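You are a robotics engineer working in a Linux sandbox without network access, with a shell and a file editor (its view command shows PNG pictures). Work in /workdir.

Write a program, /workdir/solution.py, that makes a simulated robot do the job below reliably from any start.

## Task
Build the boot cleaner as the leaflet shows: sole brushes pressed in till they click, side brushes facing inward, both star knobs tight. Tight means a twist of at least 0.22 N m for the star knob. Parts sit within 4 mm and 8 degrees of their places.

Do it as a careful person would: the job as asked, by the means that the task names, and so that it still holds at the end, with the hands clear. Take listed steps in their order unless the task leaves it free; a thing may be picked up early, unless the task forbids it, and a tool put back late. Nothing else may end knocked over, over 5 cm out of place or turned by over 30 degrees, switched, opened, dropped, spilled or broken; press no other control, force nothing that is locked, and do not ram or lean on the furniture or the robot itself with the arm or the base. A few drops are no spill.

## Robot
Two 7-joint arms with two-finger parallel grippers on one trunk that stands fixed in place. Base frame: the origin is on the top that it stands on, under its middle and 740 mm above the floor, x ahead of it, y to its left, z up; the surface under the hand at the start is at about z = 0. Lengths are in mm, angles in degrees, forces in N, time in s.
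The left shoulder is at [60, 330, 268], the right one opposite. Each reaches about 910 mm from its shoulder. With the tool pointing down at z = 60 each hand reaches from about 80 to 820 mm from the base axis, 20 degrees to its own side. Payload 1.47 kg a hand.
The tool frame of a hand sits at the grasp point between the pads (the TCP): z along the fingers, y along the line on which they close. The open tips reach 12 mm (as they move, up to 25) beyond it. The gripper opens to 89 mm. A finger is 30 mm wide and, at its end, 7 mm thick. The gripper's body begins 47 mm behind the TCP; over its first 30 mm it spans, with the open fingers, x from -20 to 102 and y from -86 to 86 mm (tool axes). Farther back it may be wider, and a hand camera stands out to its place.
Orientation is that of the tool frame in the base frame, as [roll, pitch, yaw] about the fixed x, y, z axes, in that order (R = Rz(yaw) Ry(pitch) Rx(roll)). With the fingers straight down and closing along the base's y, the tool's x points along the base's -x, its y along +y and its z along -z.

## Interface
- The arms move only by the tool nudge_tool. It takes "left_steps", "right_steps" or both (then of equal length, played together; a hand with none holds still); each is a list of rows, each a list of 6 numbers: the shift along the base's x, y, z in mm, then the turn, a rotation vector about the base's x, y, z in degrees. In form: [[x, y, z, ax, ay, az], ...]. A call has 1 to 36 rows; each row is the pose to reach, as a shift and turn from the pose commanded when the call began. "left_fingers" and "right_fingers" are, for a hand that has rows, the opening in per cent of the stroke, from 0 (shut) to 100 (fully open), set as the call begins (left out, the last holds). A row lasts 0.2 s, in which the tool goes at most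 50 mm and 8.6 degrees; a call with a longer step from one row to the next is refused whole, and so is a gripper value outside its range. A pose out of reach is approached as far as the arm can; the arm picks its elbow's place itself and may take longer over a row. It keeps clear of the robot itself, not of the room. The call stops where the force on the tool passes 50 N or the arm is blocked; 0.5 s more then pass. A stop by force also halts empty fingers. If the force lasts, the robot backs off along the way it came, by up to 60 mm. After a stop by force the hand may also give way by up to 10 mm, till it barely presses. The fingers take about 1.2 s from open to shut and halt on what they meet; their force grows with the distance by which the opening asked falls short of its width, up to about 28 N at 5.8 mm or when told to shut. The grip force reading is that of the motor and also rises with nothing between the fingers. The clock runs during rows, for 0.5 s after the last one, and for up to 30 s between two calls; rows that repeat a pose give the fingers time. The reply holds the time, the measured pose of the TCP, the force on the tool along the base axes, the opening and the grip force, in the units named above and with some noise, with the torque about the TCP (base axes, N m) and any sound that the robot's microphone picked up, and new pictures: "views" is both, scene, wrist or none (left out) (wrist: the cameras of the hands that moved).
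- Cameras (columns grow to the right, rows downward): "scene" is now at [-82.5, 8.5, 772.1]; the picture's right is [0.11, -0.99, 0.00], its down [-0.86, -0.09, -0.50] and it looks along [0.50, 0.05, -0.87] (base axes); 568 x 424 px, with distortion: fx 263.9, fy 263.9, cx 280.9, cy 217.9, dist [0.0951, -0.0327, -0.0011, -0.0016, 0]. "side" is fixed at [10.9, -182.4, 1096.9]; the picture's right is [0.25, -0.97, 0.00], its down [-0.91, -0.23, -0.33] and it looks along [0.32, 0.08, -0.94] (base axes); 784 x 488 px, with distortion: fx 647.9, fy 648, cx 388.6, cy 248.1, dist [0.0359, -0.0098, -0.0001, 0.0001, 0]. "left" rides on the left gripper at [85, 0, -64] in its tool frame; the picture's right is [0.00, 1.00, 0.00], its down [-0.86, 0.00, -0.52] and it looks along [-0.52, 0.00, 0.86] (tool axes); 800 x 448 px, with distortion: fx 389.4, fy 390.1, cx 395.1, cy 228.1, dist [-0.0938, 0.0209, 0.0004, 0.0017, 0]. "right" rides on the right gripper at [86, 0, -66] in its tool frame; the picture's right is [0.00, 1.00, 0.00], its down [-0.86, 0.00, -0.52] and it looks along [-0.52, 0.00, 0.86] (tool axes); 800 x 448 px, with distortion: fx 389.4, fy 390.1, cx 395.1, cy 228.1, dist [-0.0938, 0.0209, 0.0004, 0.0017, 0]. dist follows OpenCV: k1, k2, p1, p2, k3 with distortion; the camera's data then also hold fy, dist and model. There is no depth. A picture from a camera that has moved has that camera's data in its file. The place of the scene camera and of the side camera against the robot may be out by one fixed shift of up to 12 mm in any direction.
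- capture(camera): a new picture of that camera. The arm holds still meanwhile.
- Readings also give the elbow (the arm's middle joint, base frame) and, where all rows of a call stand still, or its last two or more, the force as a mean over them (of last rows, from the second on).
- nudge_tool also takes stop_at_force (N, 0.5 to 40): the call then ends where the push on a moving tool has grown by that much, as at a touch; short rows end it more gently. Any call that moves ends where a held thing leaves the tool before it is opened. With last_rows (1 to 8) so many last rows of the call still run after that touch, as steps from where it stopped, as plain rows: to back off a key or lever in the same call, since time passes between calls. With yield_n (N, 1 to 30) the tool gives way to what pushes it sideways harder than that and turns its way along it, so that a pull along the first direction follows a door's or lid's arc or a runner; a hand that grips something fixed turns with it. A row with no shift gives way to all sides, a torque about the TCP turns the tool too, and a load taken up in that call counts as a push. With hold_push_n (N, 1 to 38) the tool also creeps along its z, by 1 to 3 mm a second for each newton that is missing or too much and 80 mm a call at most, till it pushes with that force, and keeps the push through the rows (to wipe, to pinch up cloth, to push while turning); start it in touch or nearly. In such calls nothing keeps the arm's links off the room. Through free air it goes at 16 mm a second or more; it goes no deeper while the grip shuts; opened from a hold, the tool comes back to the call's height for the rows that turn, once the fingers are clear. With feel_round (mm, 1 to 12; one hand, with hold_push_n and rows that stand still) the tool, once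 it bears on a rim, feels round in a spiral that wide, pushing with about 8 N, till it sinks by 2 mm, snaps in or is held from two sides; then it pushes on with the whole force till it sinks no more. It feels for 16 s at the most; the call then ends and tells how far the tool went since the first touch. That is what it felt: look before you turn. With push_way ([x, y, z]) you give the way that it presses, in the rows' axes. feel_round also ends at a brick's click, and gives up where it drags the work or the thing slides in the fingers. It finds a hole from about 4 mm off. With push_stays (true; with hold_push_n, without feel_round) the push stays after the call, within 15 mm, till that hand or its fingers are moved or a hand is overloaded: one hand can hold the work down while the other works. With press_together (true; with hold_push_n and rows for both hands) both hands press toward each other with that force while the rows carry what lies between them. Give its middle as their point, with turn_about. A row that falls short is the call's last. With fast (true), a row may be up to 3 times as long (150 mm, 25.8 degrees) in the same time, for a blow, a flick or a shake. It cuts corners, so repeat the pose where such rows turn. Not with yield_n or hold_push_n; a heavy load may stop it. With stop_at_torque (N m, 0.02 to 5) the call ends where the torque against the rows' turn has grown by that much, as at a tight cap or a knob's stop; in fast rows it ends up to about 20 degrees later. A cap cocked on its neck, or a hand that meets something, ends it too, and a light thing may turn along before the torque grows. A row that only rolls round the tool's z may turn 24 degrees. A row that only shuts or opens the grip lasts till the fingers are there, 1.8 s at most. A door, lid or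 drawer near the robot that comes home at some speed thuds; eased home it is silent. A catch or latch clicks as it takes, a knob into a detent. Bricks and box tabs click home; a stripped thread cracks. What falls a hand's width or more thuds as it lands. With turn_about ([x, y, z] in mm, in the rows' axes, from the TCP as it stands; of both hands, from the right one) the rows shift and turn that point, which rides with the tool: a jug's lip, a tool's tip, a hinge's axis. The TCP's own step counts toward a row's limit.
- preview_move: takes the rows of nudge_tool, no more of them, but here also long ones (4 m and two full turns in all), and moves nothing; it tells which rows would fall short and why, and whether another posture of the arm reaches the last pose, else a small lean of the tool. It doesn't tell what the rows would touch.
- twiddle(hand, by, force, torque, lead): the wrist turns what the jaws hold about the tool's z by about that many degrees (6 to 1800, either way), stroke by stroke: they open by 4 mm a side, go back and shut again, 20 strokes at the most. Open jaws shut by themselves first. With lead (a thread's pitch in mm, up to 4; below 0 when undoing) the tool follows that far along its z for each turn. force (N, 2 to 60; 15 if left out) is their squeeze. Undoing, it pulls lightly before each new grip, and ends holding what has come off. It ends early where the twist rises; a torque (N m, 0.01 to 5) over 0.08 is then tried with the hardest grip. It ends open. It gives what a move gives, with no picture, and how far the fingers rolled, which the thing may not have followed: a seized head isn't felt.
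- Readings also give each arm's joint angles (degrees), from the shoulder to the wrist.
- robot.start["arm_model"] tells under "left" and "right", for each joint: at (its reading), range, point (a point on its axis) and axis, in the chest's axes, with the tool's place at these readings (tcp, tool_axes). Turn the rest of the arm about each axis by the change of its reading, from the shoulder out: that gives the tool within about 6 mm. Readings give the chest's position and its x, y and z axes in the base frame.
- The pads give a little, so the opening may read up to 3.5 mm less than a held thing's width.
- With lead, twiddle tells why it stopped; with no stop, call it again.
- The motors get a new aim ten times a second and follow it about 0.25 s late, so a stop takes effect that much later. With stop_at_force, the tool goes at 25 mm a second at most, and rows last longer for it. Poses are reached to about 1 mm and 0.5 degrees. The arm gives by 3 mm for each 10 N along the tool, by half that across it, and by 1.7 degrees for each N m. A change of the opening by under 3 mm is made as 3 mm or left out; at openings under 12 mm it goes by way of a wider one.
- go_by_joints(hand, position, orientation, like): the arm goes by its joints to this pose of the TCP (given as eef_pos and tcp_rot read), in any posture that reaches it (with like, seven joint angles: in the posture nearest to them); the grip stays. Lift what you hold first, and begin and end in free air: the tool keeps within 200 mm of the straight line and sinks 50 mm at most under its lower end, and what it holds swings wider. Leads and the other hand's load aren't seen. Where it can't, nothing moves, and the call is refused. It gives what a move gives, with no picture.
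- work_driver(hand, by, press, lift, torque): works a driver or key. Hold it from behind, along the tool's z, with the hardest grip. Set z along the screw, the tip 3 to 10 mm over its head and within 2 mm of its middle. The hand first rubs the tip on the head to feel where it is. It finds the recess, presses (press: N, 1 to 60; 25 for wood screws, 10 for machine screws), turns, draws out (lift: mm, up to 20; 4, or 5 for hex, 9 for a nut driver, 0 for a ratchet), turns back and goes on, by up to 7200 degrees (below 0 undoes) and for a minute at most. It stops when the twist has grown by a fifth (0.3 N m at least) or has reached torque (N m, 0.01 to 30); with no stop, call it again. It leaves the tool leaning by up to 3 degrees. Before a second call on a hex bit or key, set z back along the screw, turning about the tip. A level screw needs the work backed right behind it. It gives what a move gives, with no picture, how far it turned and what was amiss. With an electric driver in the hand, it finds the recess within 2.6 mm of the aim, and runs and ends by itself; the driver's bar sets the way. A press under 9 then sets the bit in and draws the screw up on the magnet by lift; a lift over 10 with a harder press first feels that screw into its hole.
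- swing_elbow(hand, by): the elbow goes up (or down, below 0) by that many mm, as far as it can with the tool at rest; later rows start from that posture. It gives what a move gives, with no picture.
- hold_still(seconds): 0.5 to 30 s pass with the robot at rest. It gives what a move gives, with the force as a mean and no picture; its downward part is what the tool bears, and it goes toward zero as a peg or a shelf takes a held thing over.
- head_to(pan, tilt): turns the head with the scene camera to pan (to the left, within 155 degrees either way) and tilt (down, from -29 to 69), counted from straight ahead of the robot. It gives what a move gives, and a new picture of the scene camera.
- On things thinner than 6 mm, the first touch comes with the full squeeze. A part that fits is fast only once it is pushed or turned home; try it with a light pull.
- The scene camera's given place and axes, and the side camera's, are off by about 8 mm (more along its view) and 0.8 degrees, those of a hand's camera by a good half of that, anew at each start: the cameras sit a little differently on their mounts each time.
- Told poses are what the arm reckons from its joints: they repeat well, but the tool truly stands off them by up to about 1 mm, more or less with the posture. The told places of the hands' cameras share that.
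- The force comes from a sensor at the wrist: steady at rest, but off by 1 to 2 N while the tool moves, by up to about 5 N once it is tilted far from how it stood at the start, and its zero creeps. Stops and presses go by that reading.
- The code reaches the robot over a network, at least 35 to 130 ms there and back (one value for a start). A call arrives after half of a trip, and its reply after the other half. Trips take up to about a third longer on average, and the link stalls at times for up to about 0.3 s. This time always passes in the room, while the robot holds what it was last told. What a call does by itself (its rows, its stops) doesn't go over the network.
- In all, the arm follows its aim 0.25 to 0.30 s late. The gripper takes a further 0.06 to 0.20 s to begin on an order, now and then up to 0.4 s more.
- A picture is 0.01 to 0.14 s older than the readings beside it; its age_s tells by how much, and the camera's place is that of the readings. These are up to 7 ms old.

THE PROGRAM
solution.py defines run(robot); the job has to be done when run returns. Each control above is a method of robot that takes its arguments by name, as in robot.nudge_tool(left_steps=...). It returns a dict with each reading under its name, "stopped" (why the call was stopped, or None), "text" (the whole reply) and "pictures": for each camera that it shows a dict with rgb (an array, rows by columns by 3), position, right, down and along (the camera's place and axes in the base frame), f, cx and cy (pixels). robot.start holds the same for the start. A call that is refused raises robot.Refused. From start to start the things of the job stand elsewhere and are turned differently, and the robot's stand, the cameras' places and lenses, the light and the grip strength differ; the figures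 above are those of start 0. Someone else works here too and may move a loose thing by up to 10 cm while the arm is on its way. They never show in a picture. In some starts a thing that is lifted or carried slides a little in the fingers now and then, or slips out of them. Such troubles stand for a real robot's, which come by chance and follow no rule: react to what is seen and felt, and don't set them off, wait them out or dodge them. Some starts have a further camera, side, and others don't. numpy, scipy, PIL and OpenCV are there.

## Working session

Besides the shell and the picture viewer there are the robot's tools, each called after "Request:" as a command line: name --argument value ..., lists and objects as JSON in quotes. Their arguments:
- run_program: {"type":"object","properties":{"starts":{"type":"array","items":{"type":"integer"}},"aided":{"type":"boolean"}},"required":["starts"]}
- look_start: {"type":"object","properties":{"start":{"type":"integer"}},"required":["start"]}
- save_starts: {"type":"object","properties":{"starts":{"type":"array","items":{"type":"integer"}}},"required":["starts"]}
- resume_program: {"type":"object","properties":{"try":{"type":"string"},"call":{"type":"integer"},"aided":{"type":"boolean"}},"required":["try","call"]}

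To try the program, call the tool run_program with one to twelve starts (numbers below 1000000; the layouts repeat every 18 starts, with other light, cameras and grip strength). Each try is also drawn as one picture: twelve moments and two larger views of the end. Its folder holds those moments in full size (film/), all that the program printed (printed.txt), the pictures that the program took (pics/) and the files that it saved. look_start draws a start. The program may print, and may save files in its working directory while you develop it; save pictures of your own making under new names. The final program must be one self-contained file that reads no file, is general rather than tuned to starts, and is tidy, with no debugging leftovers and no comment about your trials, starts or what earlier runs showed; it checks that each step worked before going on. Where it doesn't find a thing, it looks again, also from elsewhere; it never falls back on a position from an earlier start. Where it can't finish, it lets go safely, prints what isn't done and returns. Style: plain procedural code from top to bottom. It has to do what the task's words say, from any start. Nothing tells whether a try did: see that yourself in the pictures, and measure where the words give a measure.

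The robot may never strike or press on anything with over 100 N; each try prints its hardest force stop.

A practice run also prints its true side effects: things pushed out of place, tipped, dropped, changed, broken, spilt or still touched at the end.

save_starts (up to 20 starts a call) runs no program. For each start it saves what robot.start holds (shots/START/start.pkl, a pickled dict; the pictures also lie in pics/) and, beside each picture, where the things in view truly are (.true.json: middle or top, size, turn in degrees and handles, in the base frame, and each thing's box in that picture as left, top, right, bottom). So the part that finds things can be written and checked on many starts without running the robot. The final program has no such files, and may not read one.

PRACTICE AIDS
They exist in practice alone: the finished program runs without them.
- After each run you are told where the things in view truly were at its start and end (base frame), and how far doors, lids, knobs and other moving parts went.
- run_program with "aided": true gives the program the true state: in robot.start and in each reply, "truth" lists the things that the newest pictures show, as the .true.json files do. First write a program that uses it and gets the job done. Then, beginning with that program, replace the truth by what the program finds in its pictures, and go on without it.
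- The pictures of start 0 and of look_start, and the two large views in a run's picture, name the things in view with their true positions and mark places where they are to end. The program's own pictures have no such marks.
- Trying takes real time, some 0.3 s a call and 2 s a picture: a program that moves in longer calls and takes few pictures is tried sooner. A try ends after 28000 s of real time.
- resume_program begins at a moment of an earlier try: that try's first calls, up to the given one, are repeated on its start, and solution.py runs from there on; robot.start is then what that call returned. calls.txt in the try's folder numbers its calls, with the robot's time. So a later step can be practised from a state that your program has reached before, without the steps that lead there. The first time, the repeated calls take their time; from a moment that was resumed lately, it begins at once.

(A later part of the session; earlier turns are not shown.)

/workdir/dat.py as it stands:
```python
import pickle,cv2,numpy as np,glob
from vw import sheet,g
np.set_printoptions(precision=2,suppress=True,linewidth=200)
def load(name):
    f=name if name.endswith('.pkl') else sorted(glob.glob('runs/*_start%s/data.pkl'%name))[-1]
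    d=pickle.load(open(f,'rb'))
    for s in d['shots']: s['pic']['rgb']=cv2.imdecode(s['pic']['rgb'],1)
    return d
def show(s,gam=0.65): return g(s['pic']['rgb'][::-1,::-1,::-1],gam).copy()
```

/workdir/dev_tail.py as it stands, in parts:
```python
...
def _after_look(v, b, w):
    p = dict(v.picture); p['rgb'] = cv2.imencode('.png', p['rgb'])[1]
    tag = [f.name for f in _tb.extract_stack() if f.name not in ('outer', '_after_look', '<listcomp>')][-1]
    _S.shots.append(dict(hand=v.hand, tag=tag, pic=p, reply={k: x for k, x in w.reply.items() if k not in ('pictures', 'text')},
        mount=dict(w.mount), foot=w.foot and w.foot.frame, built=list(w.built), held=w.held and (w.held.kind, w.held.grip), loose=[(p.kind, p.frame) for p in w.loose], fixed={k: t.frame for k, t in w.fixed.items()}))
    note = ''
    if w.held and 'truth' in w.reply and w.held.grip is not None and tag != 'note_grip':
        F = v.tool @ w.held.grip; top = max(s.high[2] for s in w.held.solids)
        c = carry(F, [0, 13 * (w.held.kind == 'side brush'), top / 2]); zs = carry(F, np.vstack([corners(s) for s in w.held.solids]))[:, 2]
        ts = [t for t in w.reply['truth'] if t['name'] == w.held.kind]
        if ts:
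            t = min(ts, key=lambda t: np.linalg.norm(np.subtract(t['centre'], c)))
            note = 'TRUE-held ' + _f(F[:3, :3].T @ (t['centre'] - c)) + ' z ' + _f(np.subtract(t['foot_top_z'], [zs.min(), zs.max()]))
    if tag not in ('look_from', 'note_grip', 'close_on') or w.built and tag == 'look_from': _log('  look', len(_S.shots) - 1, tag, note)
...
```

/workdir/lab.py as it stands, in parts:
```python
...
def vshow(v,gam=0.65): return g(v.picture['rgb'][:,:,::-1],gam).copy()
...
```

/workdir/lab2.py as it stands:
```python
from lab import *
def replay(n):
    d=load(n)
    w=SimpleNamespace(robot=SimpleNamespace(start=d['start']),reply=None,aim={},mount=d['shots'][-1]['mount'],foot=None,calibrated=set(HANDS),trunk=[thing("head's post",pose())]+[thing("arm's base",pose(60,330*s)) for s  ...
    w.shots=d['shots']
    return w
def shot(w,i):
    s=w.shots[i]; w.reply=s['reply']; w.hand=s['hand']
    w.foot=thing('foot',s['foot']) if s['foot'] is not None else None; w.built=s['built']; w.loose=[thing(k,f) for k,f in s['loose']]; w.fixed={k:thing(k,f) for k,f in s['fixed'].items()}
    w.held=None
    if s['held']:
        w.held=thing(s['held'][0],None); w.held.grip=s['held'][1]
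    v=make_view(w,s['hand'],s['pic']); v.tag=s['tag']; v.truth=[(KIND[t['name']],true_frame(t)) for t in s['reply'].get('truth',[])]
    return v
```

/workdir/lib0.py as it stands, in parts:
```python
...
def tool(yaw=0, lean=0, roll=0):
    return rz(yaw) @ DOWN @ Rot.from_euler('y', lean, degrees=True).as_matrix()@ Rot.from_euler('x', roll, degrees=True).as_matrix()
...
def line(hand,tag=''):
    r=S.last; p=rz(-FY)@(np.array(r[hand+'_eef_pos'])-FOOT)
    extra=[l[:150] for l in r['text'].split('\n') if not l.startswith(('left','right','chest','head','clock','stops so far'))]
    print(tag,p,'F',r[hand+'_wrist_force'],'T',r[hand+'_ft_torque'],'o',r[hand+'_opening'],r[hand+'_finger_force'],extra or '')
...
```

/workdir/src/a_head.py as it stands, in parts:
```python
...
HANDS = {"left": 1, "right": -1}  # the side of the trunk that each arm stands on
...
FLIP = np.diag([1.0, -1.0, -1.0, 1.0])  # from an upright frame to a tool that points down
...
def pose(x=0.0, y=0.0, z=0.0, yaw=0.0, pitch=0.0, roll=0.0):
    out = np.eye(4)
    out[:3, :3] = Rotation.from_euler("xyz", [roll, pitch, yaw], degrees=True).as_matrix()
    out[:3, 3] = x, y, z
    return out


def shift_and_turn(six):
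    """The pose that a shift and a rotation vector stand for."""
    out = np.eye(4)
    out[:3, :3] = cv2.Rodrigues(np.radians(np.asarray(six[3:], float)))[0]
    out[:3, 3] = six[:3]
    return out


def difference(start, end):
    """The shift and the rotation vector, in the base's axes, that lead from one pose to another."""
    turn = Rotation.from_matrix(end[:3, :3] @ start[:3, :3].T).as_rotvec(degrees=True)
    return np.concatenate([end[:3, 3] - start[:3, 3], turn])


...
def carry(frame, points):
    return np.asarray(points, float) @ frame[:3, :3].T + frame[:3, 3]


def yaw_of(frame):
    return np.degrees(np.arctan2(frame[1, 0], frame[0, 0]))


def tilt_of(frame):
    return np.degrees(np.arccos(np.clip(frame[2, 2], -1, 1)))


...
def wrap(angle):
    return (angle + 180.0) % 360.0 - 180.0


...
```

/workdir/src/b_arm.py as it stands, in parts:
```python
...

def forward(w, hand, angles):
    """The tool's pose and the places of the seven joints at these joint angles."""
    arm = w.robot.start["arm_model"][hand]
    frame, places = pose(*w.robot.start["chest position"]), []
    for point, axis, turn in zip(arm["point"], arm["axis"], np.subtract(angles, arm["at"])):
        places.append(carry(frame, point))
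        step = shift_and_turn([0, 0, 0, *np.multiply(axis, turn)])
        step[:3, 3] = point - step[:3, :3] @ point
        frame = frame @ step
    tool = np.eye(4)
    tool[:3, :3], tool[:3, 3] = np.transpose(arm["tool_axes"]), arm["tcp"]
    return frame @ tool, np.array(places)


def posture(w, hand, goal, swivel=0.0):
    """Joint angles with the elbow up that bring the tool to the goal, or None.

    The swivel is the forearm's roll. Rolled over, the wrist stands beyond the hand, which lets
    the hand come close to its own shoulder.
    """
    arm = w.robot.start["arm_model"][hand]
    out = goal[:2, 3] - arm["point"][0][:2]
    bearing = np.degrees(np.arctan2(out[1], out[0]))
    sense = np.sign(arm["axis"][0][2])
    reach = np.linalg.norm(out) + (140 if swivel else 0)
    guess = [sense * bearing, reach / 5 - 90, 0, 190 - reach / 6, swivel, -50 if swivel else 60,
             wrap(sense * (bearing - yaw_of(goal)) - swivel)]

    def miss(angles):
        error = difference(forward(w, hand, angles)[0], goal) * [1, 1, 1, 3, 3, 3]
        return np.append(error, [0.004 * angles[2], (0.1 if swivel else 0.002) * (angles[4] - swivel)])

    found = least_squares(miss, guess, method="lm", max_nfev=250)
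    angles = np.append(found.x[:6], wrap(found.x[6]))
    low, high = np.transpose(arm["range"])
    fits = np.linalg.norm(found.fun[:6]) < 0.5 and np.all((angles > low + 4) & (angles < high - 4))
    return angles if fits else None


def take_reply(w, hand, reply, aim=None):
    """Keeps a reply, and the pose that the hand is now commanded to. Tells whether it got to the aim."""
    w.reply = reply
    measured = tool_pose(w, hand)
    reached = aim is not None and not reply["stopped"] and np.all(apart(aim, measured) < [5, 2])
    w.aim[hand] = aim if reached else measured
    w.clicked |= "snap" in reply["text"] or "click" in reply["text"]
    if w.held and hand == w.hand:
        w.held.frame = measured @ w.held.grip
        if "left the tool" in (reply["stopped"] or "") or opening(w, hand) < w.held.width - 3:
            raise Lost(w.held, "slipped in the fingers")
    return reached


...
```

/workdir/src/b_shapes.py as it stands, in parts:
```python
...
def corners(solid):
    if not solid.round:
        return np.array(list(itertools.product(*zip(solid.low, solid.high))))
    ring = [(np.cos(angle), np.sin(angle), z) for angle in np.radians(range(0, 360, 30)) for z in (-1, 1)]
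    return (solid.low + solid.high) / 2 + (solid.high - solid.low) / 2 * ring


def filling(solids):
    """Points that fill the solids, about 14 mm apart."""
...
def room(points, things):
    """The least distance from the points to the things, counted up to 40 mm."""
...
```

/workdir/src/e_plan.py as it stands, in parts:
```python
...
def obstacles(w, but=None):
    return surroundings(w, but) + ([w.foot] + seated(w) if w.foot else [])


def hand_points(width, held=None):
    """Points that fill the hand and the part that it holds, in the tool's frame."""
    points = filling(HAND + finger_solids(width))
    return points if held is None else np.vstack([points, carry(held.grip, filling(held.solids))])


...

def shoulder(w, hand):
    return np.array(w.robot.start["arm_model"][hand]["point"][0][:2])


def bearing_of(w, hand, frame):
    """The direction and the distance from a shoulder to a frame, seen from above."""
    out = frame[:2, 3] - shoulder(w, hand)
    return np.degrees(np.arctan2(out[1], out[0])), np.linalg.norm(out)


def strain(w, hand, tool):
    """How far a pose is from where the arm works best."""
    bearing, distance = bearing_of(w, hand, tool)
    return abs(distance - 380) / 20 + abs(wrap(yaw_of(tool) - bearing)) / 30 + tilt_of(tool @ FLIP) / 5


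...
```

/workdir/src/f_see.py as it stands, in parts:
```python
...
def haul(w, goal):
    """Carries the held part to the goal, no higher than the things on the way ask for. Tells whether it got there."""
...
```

View /tmp/o.png

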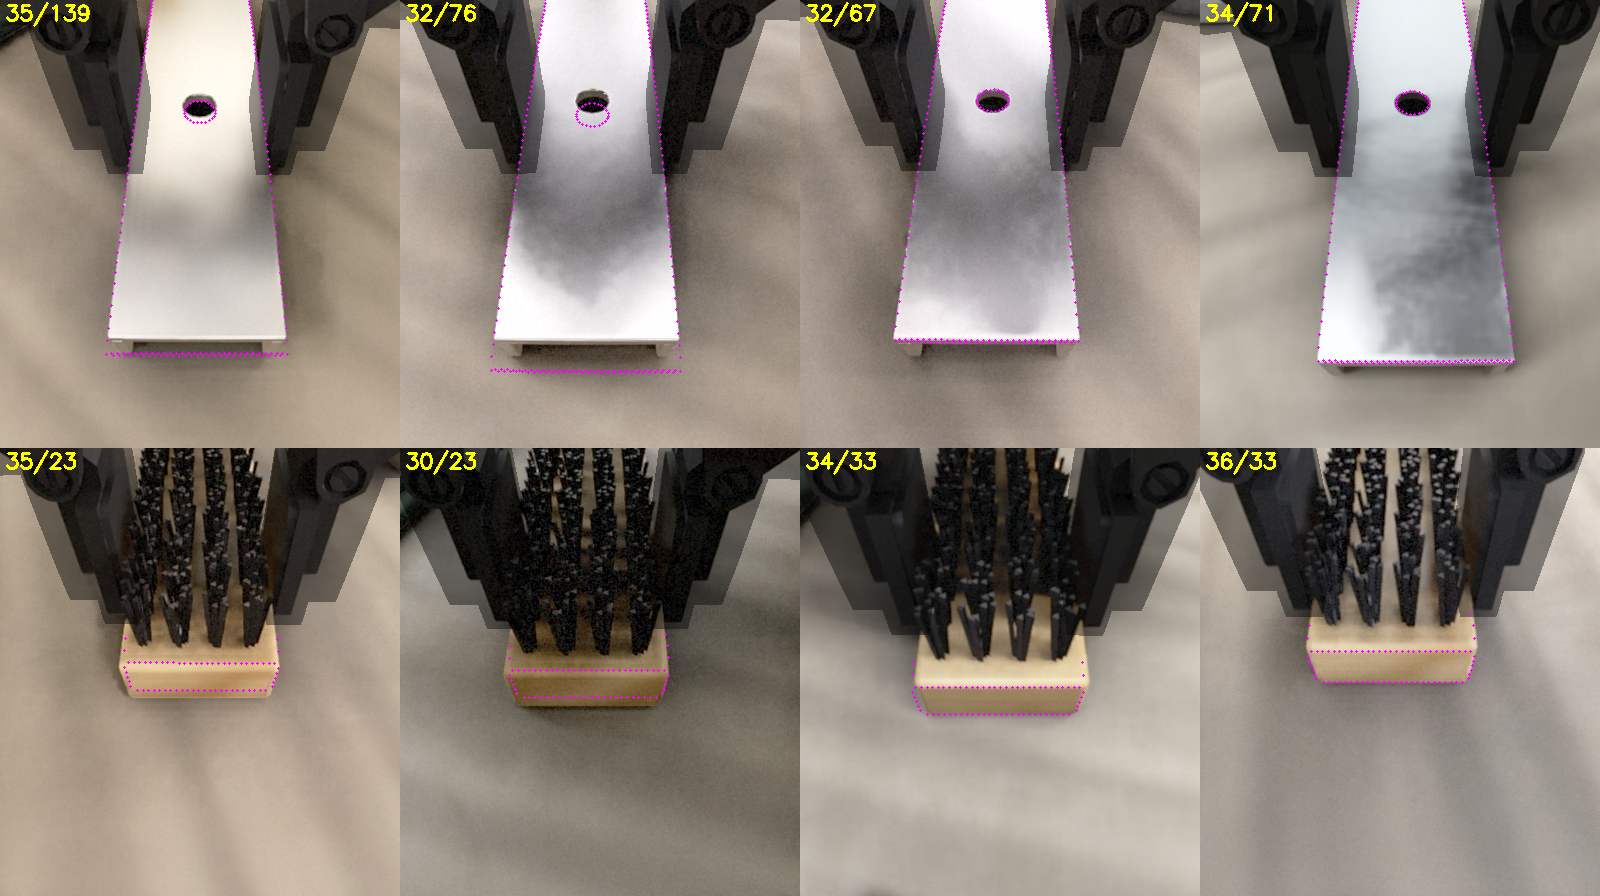

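```bash
cd /workdir; awk '/PLAN mud/{f=1} /PLAN side/{f=0} f' runs/018_start30/log.txt | grep -v "see_part\|reach True" | cut -c1-130 | head -70; python3 - <<'EOF'
from lab2 import *
for n in range(30,38):
    d=load('runs/018_start%d/data.pkl'%n); print(n,[ (s['hand'][0],s['reply'][s['hand']+'_finger_force']) for s in d['shots'] if s['tag']=='note_grip'][:8])
EOF
```

```text
 265.5 PLAN mud bar [485 28 6] tilt 0 ('left', 80, 0) w 30 side 0 direct
 276.4  close_on True [-0.0 0.7 0.6 -0.0 0.0 0.0] 0.86
 281.6   look 44 lower_into TRUE-held [-2.5 -0.8 1.0] z [0.6 1.3]
 281.6   grip_holds False 10:0.5 49:3.2
 281.6  lower_into False 62.9 [-88 0]
 281.6 SPOT [330 289] 0
 288.3     reply l [355.5 285.4 45.4] err [1 -0 2] F [0 0 -0] o 5.9 F  u -1.6
 294.4 PLAN mud bar [330 289 0] tilt 0 ('left', 80, 0) w 30 side 0 direct
 304.9  close_on True [2.3 0.4 0.0 -0.0 -0.0 -0.0] 0.66
 310.5   look 48 lower_into TRUE-held [-5.6 -1.0 -2.6] z [-12.9 6.7]
 310.5   grip_holds False 3:3.5 47:1.4
 310.5  lower_into False 62.4 [-88 0]
 310.5 SPOT [330 289] 0
 316.9     reply l [357.6 285.0 47.2] err [1 0 4] F [-1 -0 0] o 5.9 F  u -0.1
 322.7 PLAN mud bar [330 289 0] tilt 0 ('left', 80, 0) w 30 side 0 direct
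 333.6  close_on True [3.3 0.8 0.3 -0.0 0.0 -0.0] 0.63
 339.0   look 52 lower_into TRUE-held [-6.4 -2.1 -3.0] z [-13.3 7.4]
 339.0   grip_holds False 5:3.1 47:2.3
 339.0  lower_into False 62.8 [-88 0]
 339.0 SPOT [330 289] 0
 345.5     reply l [358.8 284.8 46.6] err [1 -0 3] F [-0 0 -0] o 5.9 F  u -0.2
 351.4 PLAN mud bar [330 289 0] tilt 0 ('left', 80, 0) w 30 side 0 direct
 361.8  close_on True [6.0 0.7 0.5 0.0 0.0 -0.0] 0.59
 367.6   look 56 lower_into TRUE-held [-8.7 -2.2 -3.2] z [-12.7 7.3]
 367.6   grip_holds False 5:4.6 46:2.1
 367.6  lower_into False 63.0 [-88 0]
 367.6 SPOT [330 289] 0
 374.1     reply l [361.6 284.7 46.3] err [1 -0 3] F [-1 0 1] o 5.9 F  u -0.3
 380.0 PLAN mud bar [330 289 0] tilt 0 ('left', 80, 0) w 30 side 0 direct
 390.6  close_on True [4.3 0.8 0.3 0.0 -0.0 0.0] 0.70
 396.2   look 60 lower_into TRUE-held [-6.6 -1.7 -2.9] z [-12.4 6.5]
 396.2   grip_holds False 6:4.1 44:1.3
 396.2  lower_into False 62.8 [-88 0]
 396.2 SPOT [330 289] 0
 402.6     reply l [359.7 284.6 46.9] err [1 -0 4] F [-1 1 2] o 5.9 F  u 0.1
 408.5 PLAN mud bar [330 289 0] tilt 0 ('left', 80, 0) w 30 side 0 direct
 419.1  close_on True [4.8 0.8 0.3 0.0 -0.0 -0.0] 0.61
 424.9   look 64 lower_into TRUE-held [-7.3 -2.2 -2.8] z [-11.3 6.7]
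 424.9   grip_holds True 5:1.9 45:1.4
 424.9   see_foot True [-1.7 -0.2 -1.4 0.0 0.0 -0.2] 0.82
 428.6     reply l [231.9 37.2 76.0] err [0 -0 8] F [-0 1 2] o 5.9 F  u 30.3
 430.8   look 65 lower_into TRUE-held [-8.0 -2.1 -3.7] z [-18.0 10.7]
 430.8   grip_holds True 5:2.1 45:2.1
 430.8   see_foot True [-0.1 0.4 -0.0 0.0 0.0 -0.0] 0.84
 432.9     reply l [231.7 38.6 75.8] err [0 1 8] F [-0 1 1] o 5.9 F  u 30.2
 436.7     reply l [232.0 38.3 75.7] err [0 -1 8] F [-0 2 2] o 5.9 F  u 30.3
 440.5     reply l [230.2 38.7 77.0] err [-0 0 9] F [0 1 1] o 5.9 F  u 31.2
 442.5   look 66 lower_into TRUE-held [-7.1 -1.6 -3.5] z [-17.4 11.4]
 442.5   grip_holds True 5:2.2 45:2.2
 442.5   see_foot True [0.2 -0.1 -0.4 0.0 0.0 0.0] 0.77
 444.7     reply l [231.4 36.5 75.8] err [0 -1 9] F [0 0 0] o 5.9 F  u 30.8
 446.9   look 67 lower_into TRUE-held [-7.2 -2.1 -3.6] z [-17.9 10.8]
 446.9   grip_holds True 5:2.4 45:2.3
 446.9   see_foot True [-0.2 0.0 0.0 0.0 0.0 0.0] 0.84
 448.8     reply l [231.3 36.4 75.7] err [0 -0 8] F [1 -0 -0] o 5.9 F  u 30.5
 452.5     reply l [231.7 37.1 75.5] err [-1 0 8] F [-0 0 -0] o 5.9 F  u 30.2
 456.3     reply l [231.8 39.1 75.2] err [-0 1 8] F [-2 1 1] o 5.9 F  u 29.9
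 458.3   look 68 lower_into TRUE-held [-7.4 -2.1 -3.0] z [-17.0 11.1]
 458.3   grip_holds False 5:3.0 45:1.5
 458.3  lower_into False 34.6 [-88 0]
 458.3 SPOT [330 289] 0
 464.9     reply l [359.1 284.8 45.2] err [-0 -0 2] F [-1 0 1] o 5.9 F  u 0.1
 470.9 PLAN mud bar [330 289 0] tilt 0 ('left', 80, 0) w 30 side 0 direct
 481.3  close_on True [-3.0 0.8 0.5 -0.0 0.0 -0.0] 0.70
 486.8   look 72 lower_into TRUE-held [-0.3 -2.5 -3.2] z [-13.5 7.2]
 486.8   grip_holds True 9:1.6 50:1.9
 486.8   see_foot True [0.1 0.0 0.3 0.0 0.0 -0.1] 0.68
 491.8     reply l [232.6 44.6 57.8] err [0 -1 4] F [-1 -0 0] o 5.9 F  u 12.6
 494.3  lower_into True 12.6 [-88 0]
 496.6   look 73 see_seated 
30 [('l', 27.3), ('l', 27.1), ('l', 26.9), ('l', 26.8), ('l', 27.5), ('l', 26.9), ('l', 27.3), ('l', 27.4)]
31 [('l', 27.8), ('l', 26.5), ('l', 27.7), ('l', 27.4), ('l', 27.6)]
32 [('l', 27.1), ('l', 26.1), ('r', 27.9), ('r', 28.0), ('r', 28.6), ('r', 28.4), ('l', 28.4), ('l', 27.7)]
33 [('l', 26.8), ('l', 27.5), ('l', 27.3)]
34 [('l', 25.2), ('l', 25.6), ('l', 25.8), ('l', 25.6), ('l', 25.4), ('r', 26.1), ('l', 26.0), ('l', 25.8)]
35 [('l', 27.2), ('r', 26.4), ('l', 27.2), ('l', 27.1), ('r', 27.0), ('r', 27.1), ('l', 27.8), ('r', 26.9)]
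36 [('l', 27.6), ('l', 27.3), ('r', 27.8)]
37 [('l', 27.5), ('l', 27.2), ('r', 26.9), ('r', 27.1), ('r', 28.3), ('l', 28.1), ('l', 27.7), ('l', 27.8)]
```

```bash
cd /workdir; awk '/PLAN mud/{f=1} /PLAN side/{f=0} f' runs/018_start30/log.txt | grep "see_part T\|reach " | cut -c1-130 | head -8; python3 - <<'EOF'
from lab2 import *
w=replay('runs/018_start30/data.pkl'); ims=[]
for i in (43,44,45,47,48):
    v=shot(w,i); print(i,v.tag,v.tool[:3,3],yaw_of(v.tool),[ (t['centre'],t['yaw'],t['tilt'],t['foot_top_z']) for t in w.reply['truth'] if t['name']=='mud bar'])
    ims.append(vshow(v)[::-1,::-1][:,200:600])
cv2.imwrite('/tmp/o.png',np.hstack(ims))
EOF
```

```text
 270.6   see_part True [0.6 0.2 0.0 0.0 0.0 0.0] 0.90
 276.4   reach True left [234 42 110] z [79 80 113 171 171 113 113 110]
 281.6   reach True left [355 286 71] z [113 102 72 102 102 80 61 71]
 299.1   see_part True [-10.0 -2.4 0.0 0.0 0.0 -0.1] 0.95
 304.9   reach True left [233 40 110] z [62 67 81 102 102 72 102 114]
 310.5   reach True left [357 285 72] z [114 102 72 102 102 81 67 72]
 327.4   see_part True [-5.6 -2.4 0.0 0.0 0.0 -0.1] 0.96
 333.6   reach True left [234 39 110] z [61 67 81 102 102 72 102 113]
43 note_grip [483.5   4.1  52.2] -91.8 [([485.0, 27.0, 29.0], -92.0, 0, [6.0, 51.0])]
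44 lower_into [234.1  41.7 109.6] -97.3 [([237.0, 64.0, 87.0], -97.0, 0, [64.0, 110.0])]
45 see_part [354.5 285.  156.2] -8.700000000000001 [([342.0, 289.0, 23.0], -9.0, 0, [0.0, 45.0])]
47 note_grip [364.4 286.1  46.6] -8.7 [([342.0, 290.0, 23.0], -9.0, 0, [0.0, 45.0])]
48 lower_into [233.4  39.6 109.7] -97.50000000000001 [([237.0, 61.0, 83.0], -98.0, 6, [50.0, 115.0])]
```

View /tmp/o.png

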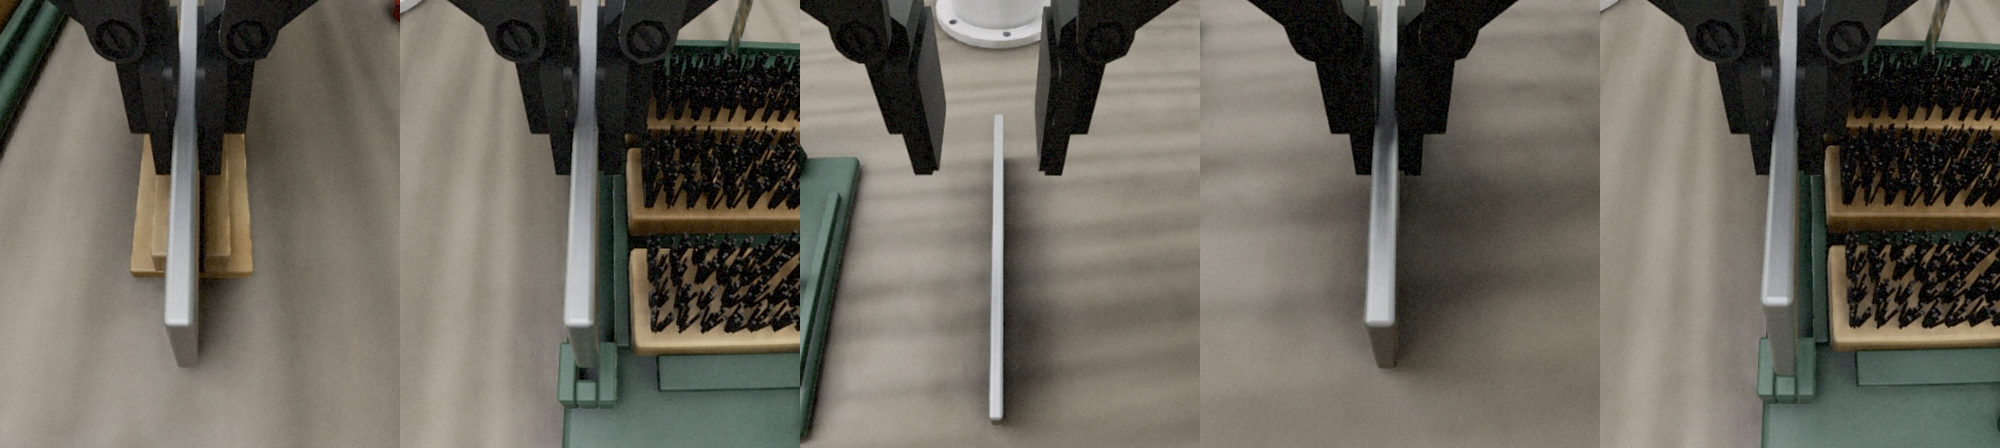

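```bash
cd /workdir; cat > t17.py <<'EOF'
from lab2 import *
import lab
w=replay('runs/018_start30/data.pkl'); v=shot(w,48); goal=v.tool; grip=w.held.grip
v=shot(w,47); part=[p for p in w.loose if p.kind=='mud bar'][0]; part.grip=grip; part.width=6; w.held=part; w.swivel=0; w.aim={'left':v.tool}
P=[]
lab.in_reach=lambda w,h,*g:(P.extend(g),True)[1]; lab.move=lambda *a,**k:True
haul(w,goal)
im=np.full((700,700,3),255,np.uint8); px=lambda p:(int((450-p[1])*1.4),int((550-p[0])*1.4))
for o in obstacles(w,part)+w.trunk:
    for s in o.solids: cv2.polylines(im,[cv2.convexHull(np.array([px(p) for p in carry(o.frame,corners(s))]))],True,(0,120,0))
for t in P:
    e=carry(t@grip,[[-90,0,0],[90,0,0]]); cv2.line(im,px(e[0]),px(e[1]),(255,0,0)); cv2.putText(im,'%d'%e[0,2],px(e[0]),0,0.4,(0,0,255))
    print(t[:3,3],round(yaw_of(t)),round(room(carry(t@grip,filling(part.solids)),obstacles(w,part))),round(room(carry(t,hand_points(6)),obstacles(w,part))))
cv2.imwrite('/tmp/o.png',im)
EOF
python3 t17.py
```

```text
[364.4  286.1   61.76] -9 40 40
[334.17 281.96  61.76] -15 40 40
[304.05 276.99  66.9 ] -21 40 40
[275.43 270.52  66.9 ] -28 40 23
[249.58 261.99  81.08] -34 37 32
[227.54 250.95  81.08] -40 23 39
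[210.14 237.06 102.17] -47 30 40
[197.86 220.18 102.18] -53 17 40
[190.92 200.31 102.18] -59 19 40
[189.17 177.64 102.18] -66 32 40
[192.18 152.52  72.19] -72 22 29
[199.19 125.45  72.2 ] -78 19 29
[209.22  97.1  102.21] -85 33 40
[221.07  68.21 113.67] -91 29 40
[233.4   39.6  113.67] -98 24 38
[233.4  39.6 109.7] -98 21 35
```

View /tmp/o.png

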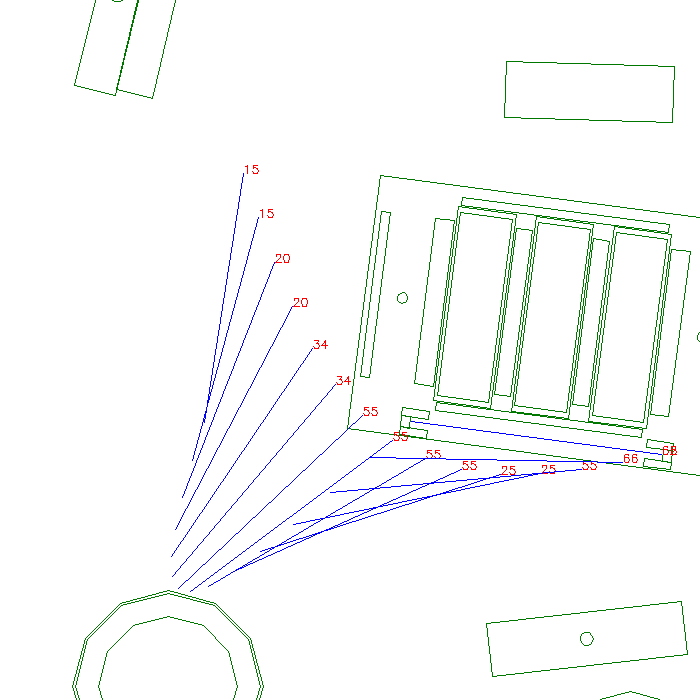

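```bash
cd /workdir; cp -r src src_v2; python3 - <<'EOF'
s=open('src/b_arm.py').read()
old=s[s.index("def forward("):s.index("def take_reply(")]
new='''def forward(w, hand, angles):
    """The tool's pose at these joint angles, and its shift and turn for a degree of each joint."""
    arm = w.robot.start["arm_model"][hand]
    frame, points, axes = np.eye(4), [], []
    frame[:3, 3] = w.robot.start["chest position"]
    for point, axis, turn in zip(arm["point"], arm["axis"], np.subtract(angles, arm["at"])):
        points.append(carry(frame, point))
        axes.append(frame[:3, :3] @ axis)
        step = shift_and_turn([0, 0, 0, *np.multiply(axis, turn)])
        step[:3, 3] = point - step[:3, :3] @ point
        frame = frame @ step
    tool = np.eye(4)
    tool[:3, :3], tool[:3, 3] = np.transpose(arm["tool_axes"]), arm["tcp"]
    tool = frame @ tool
    return tool, np.hstack([np.radians(np.cross(axes, tool[:3, 3] - points)), axes]).T


def posture(w, hand, goal, swivel=0.0):
    """Joint angles with the elbow up that bring the tool to the goal, or None.

    The swivel is the forearm's roll. Rolled over, the wrist stands beyond the hand, which lets
    the hand come close to its own shoulder.
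    """
    arm = w.robot.start["arm_model"][hand]
    bearing, reach = bearing_of(w, hand, goal)
    sense, reach = np.sign(arm["axis"][0][2]), reach + (140 if swivel else 0)
    angles = np.array([sense * bearing, reach / 5 - 90, 0, 190 - reach / 6, swivel, -50 if swivel else 60,
                       wrap(sense * (bearing - yaw_of(goal)) - swivel)])
    weights = np.array([1, 1, 1, 3, 3, 3, 0.004, 0.1 if swivel else 0.002])
    for _ in range(25):
        tool, slopes = forward(w, hand, angles)
        miss = weights * np.append(difference(tool, goal), [-angles[2], swivel - angles[4]])
        step = np.linalg.lstsq(weights[:, None] * np.vstack([slopes, np.eye(7)[[2, 4]]]), miss, rcond=None)[0]
        angles += step / max(1, abs(step).max() / 20)
        if abs(step).max() < 0.05:
            break
    angles[6] = wrap(angles[6])
    low, high = np.transpose(arm["range"])
    return angles if np.linalg.norm(miss[:6]) < 1 and np.all((angles > low + 4) & (angles < high - 4)) else None


'''
s=s.replace(old,new)
s=s.replace('''def forward(w, hand, angles):''','''def shoulder(w, hand):
    return np.array(w.robot.start["arm_model"][hand]["point"][0][:2])


def bearing_of(w, hand, frame):
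    """The direction and the distance from a shoulder to a frame, seen from above."""
    out = frame[:2, 3] - shoulder(w, hand)
    return np.degrees(np.arctan2(out[1], out[0])), np.linalg.norm(out)


def forward(w, hand, angles):''')
open('src/b_arm.py','w').write(s)
s=open('src/e_plan.py').read()
s=s.replace(s[s.index("def shoulder("):s.index("def strain(")],"")
open('src/e_plan.py','w').write(s)
EOF
cat > /tmp/ik.py <<'EOF'
import sys; sys.path.insert(0,'/workdir')
from lab import *
import time
old={}
for f in sorted(glob.glob('src_v2/*.py')): exec(compile(open(f).read(),f,'exec'),old)
st=pickle.load(open('shots/0/start.pkl','rb')); w=SimpleNamespace(robot=SimpleNamespace(start=st))
rng=np.random.default_rng(0); n=dis=0; t=[0,0]; mx=[]
for i in range(400):
    h=('left','right')[i%2]; g=pose(rng.uniform(60,650),rng.uniform(-500,500),rng.uniform(20,380),rng.uniform(-180,180))@FLIP@pose(pitch=rng.choice([0,0,14,-26,50]),roll=rng.choice([0,0,0,45])); sw=rng.choice([0,0,168,-168])
    t0=time.time(); a=posture(w,h,g,sw); t1=time.time(); b=old['posture'](w,h,g,sw); t[0]+=t1-t0; t[1]+=time.time()-t1
    n+=b is not None
    if (a is None)!=(b is None): dis+=1; print(h,sw,g[:3,3],round(tilt_of(g@FLIP)),a,b)
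    elif a is not None: mx.append(abs(a-b).max())
print(n,dis,t,np.percentile(mx,[50,95,100])); print([st['arm_model'][h]['axis'][0] for h in HANDS])
EOF
python3 /tmp/ik.py | tail -20
```

```text
left 168 [123.16  66.68  54.56] 45 [  20.51  -46.02  107.73  159.45  168.07   -7.6  -163.65] None
right 168 [ 351.8  -142.25  319.51] 45 [ -85.07   47.25  123.98  123.97  168.03  -49.13 -127.59] None
left -168 [548.27  44.57 256.7 ] 50 [ -36.02   21.27   64.08  105.82 -167.95  -19.87  139.53] None
left 0 [289.32 177.02  25.32] 63 [ -9.82  10.73   1.41 168.2   93.39  62.63 150.5 ] None
left -168 [277.43  86.89  76.84] 26 [ 140.91   27.27  -83.13  140.32 -168.06  -22.85   50.07] None
right 168 [ 403.14 -298.66  369.17] 50 [101.53  37.71 -96.25 101.03 167.89 -73.99 -97.13] None
left -168 [252.89  93.7   93.21] 14 [ -36.04  -14.63   87.81  140.06 -167.95  -29.87 -151.45] None
left 0 [  70.54 -118.    132.52] 47 None [107.65   4.11  -1.   160.01  43.49 -33.98 -85.52]
right -168 [ 362.61 -452.95   55.11] 51 [-120.09   53.34   60.37  137.63 -167.96  -23.28 -169.51] None
left 168 [499.47 138.56 201.85] 51 [-66.87  42.83  88.97 120.2  168.05 -22.12  11.54] None
208 10 [1.4699199199676514, 27.43445062637329] [  0.     0.   180.02]
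[[0.0, 0.0, -1.0], [0.0, 0.0, 1.0]]
```

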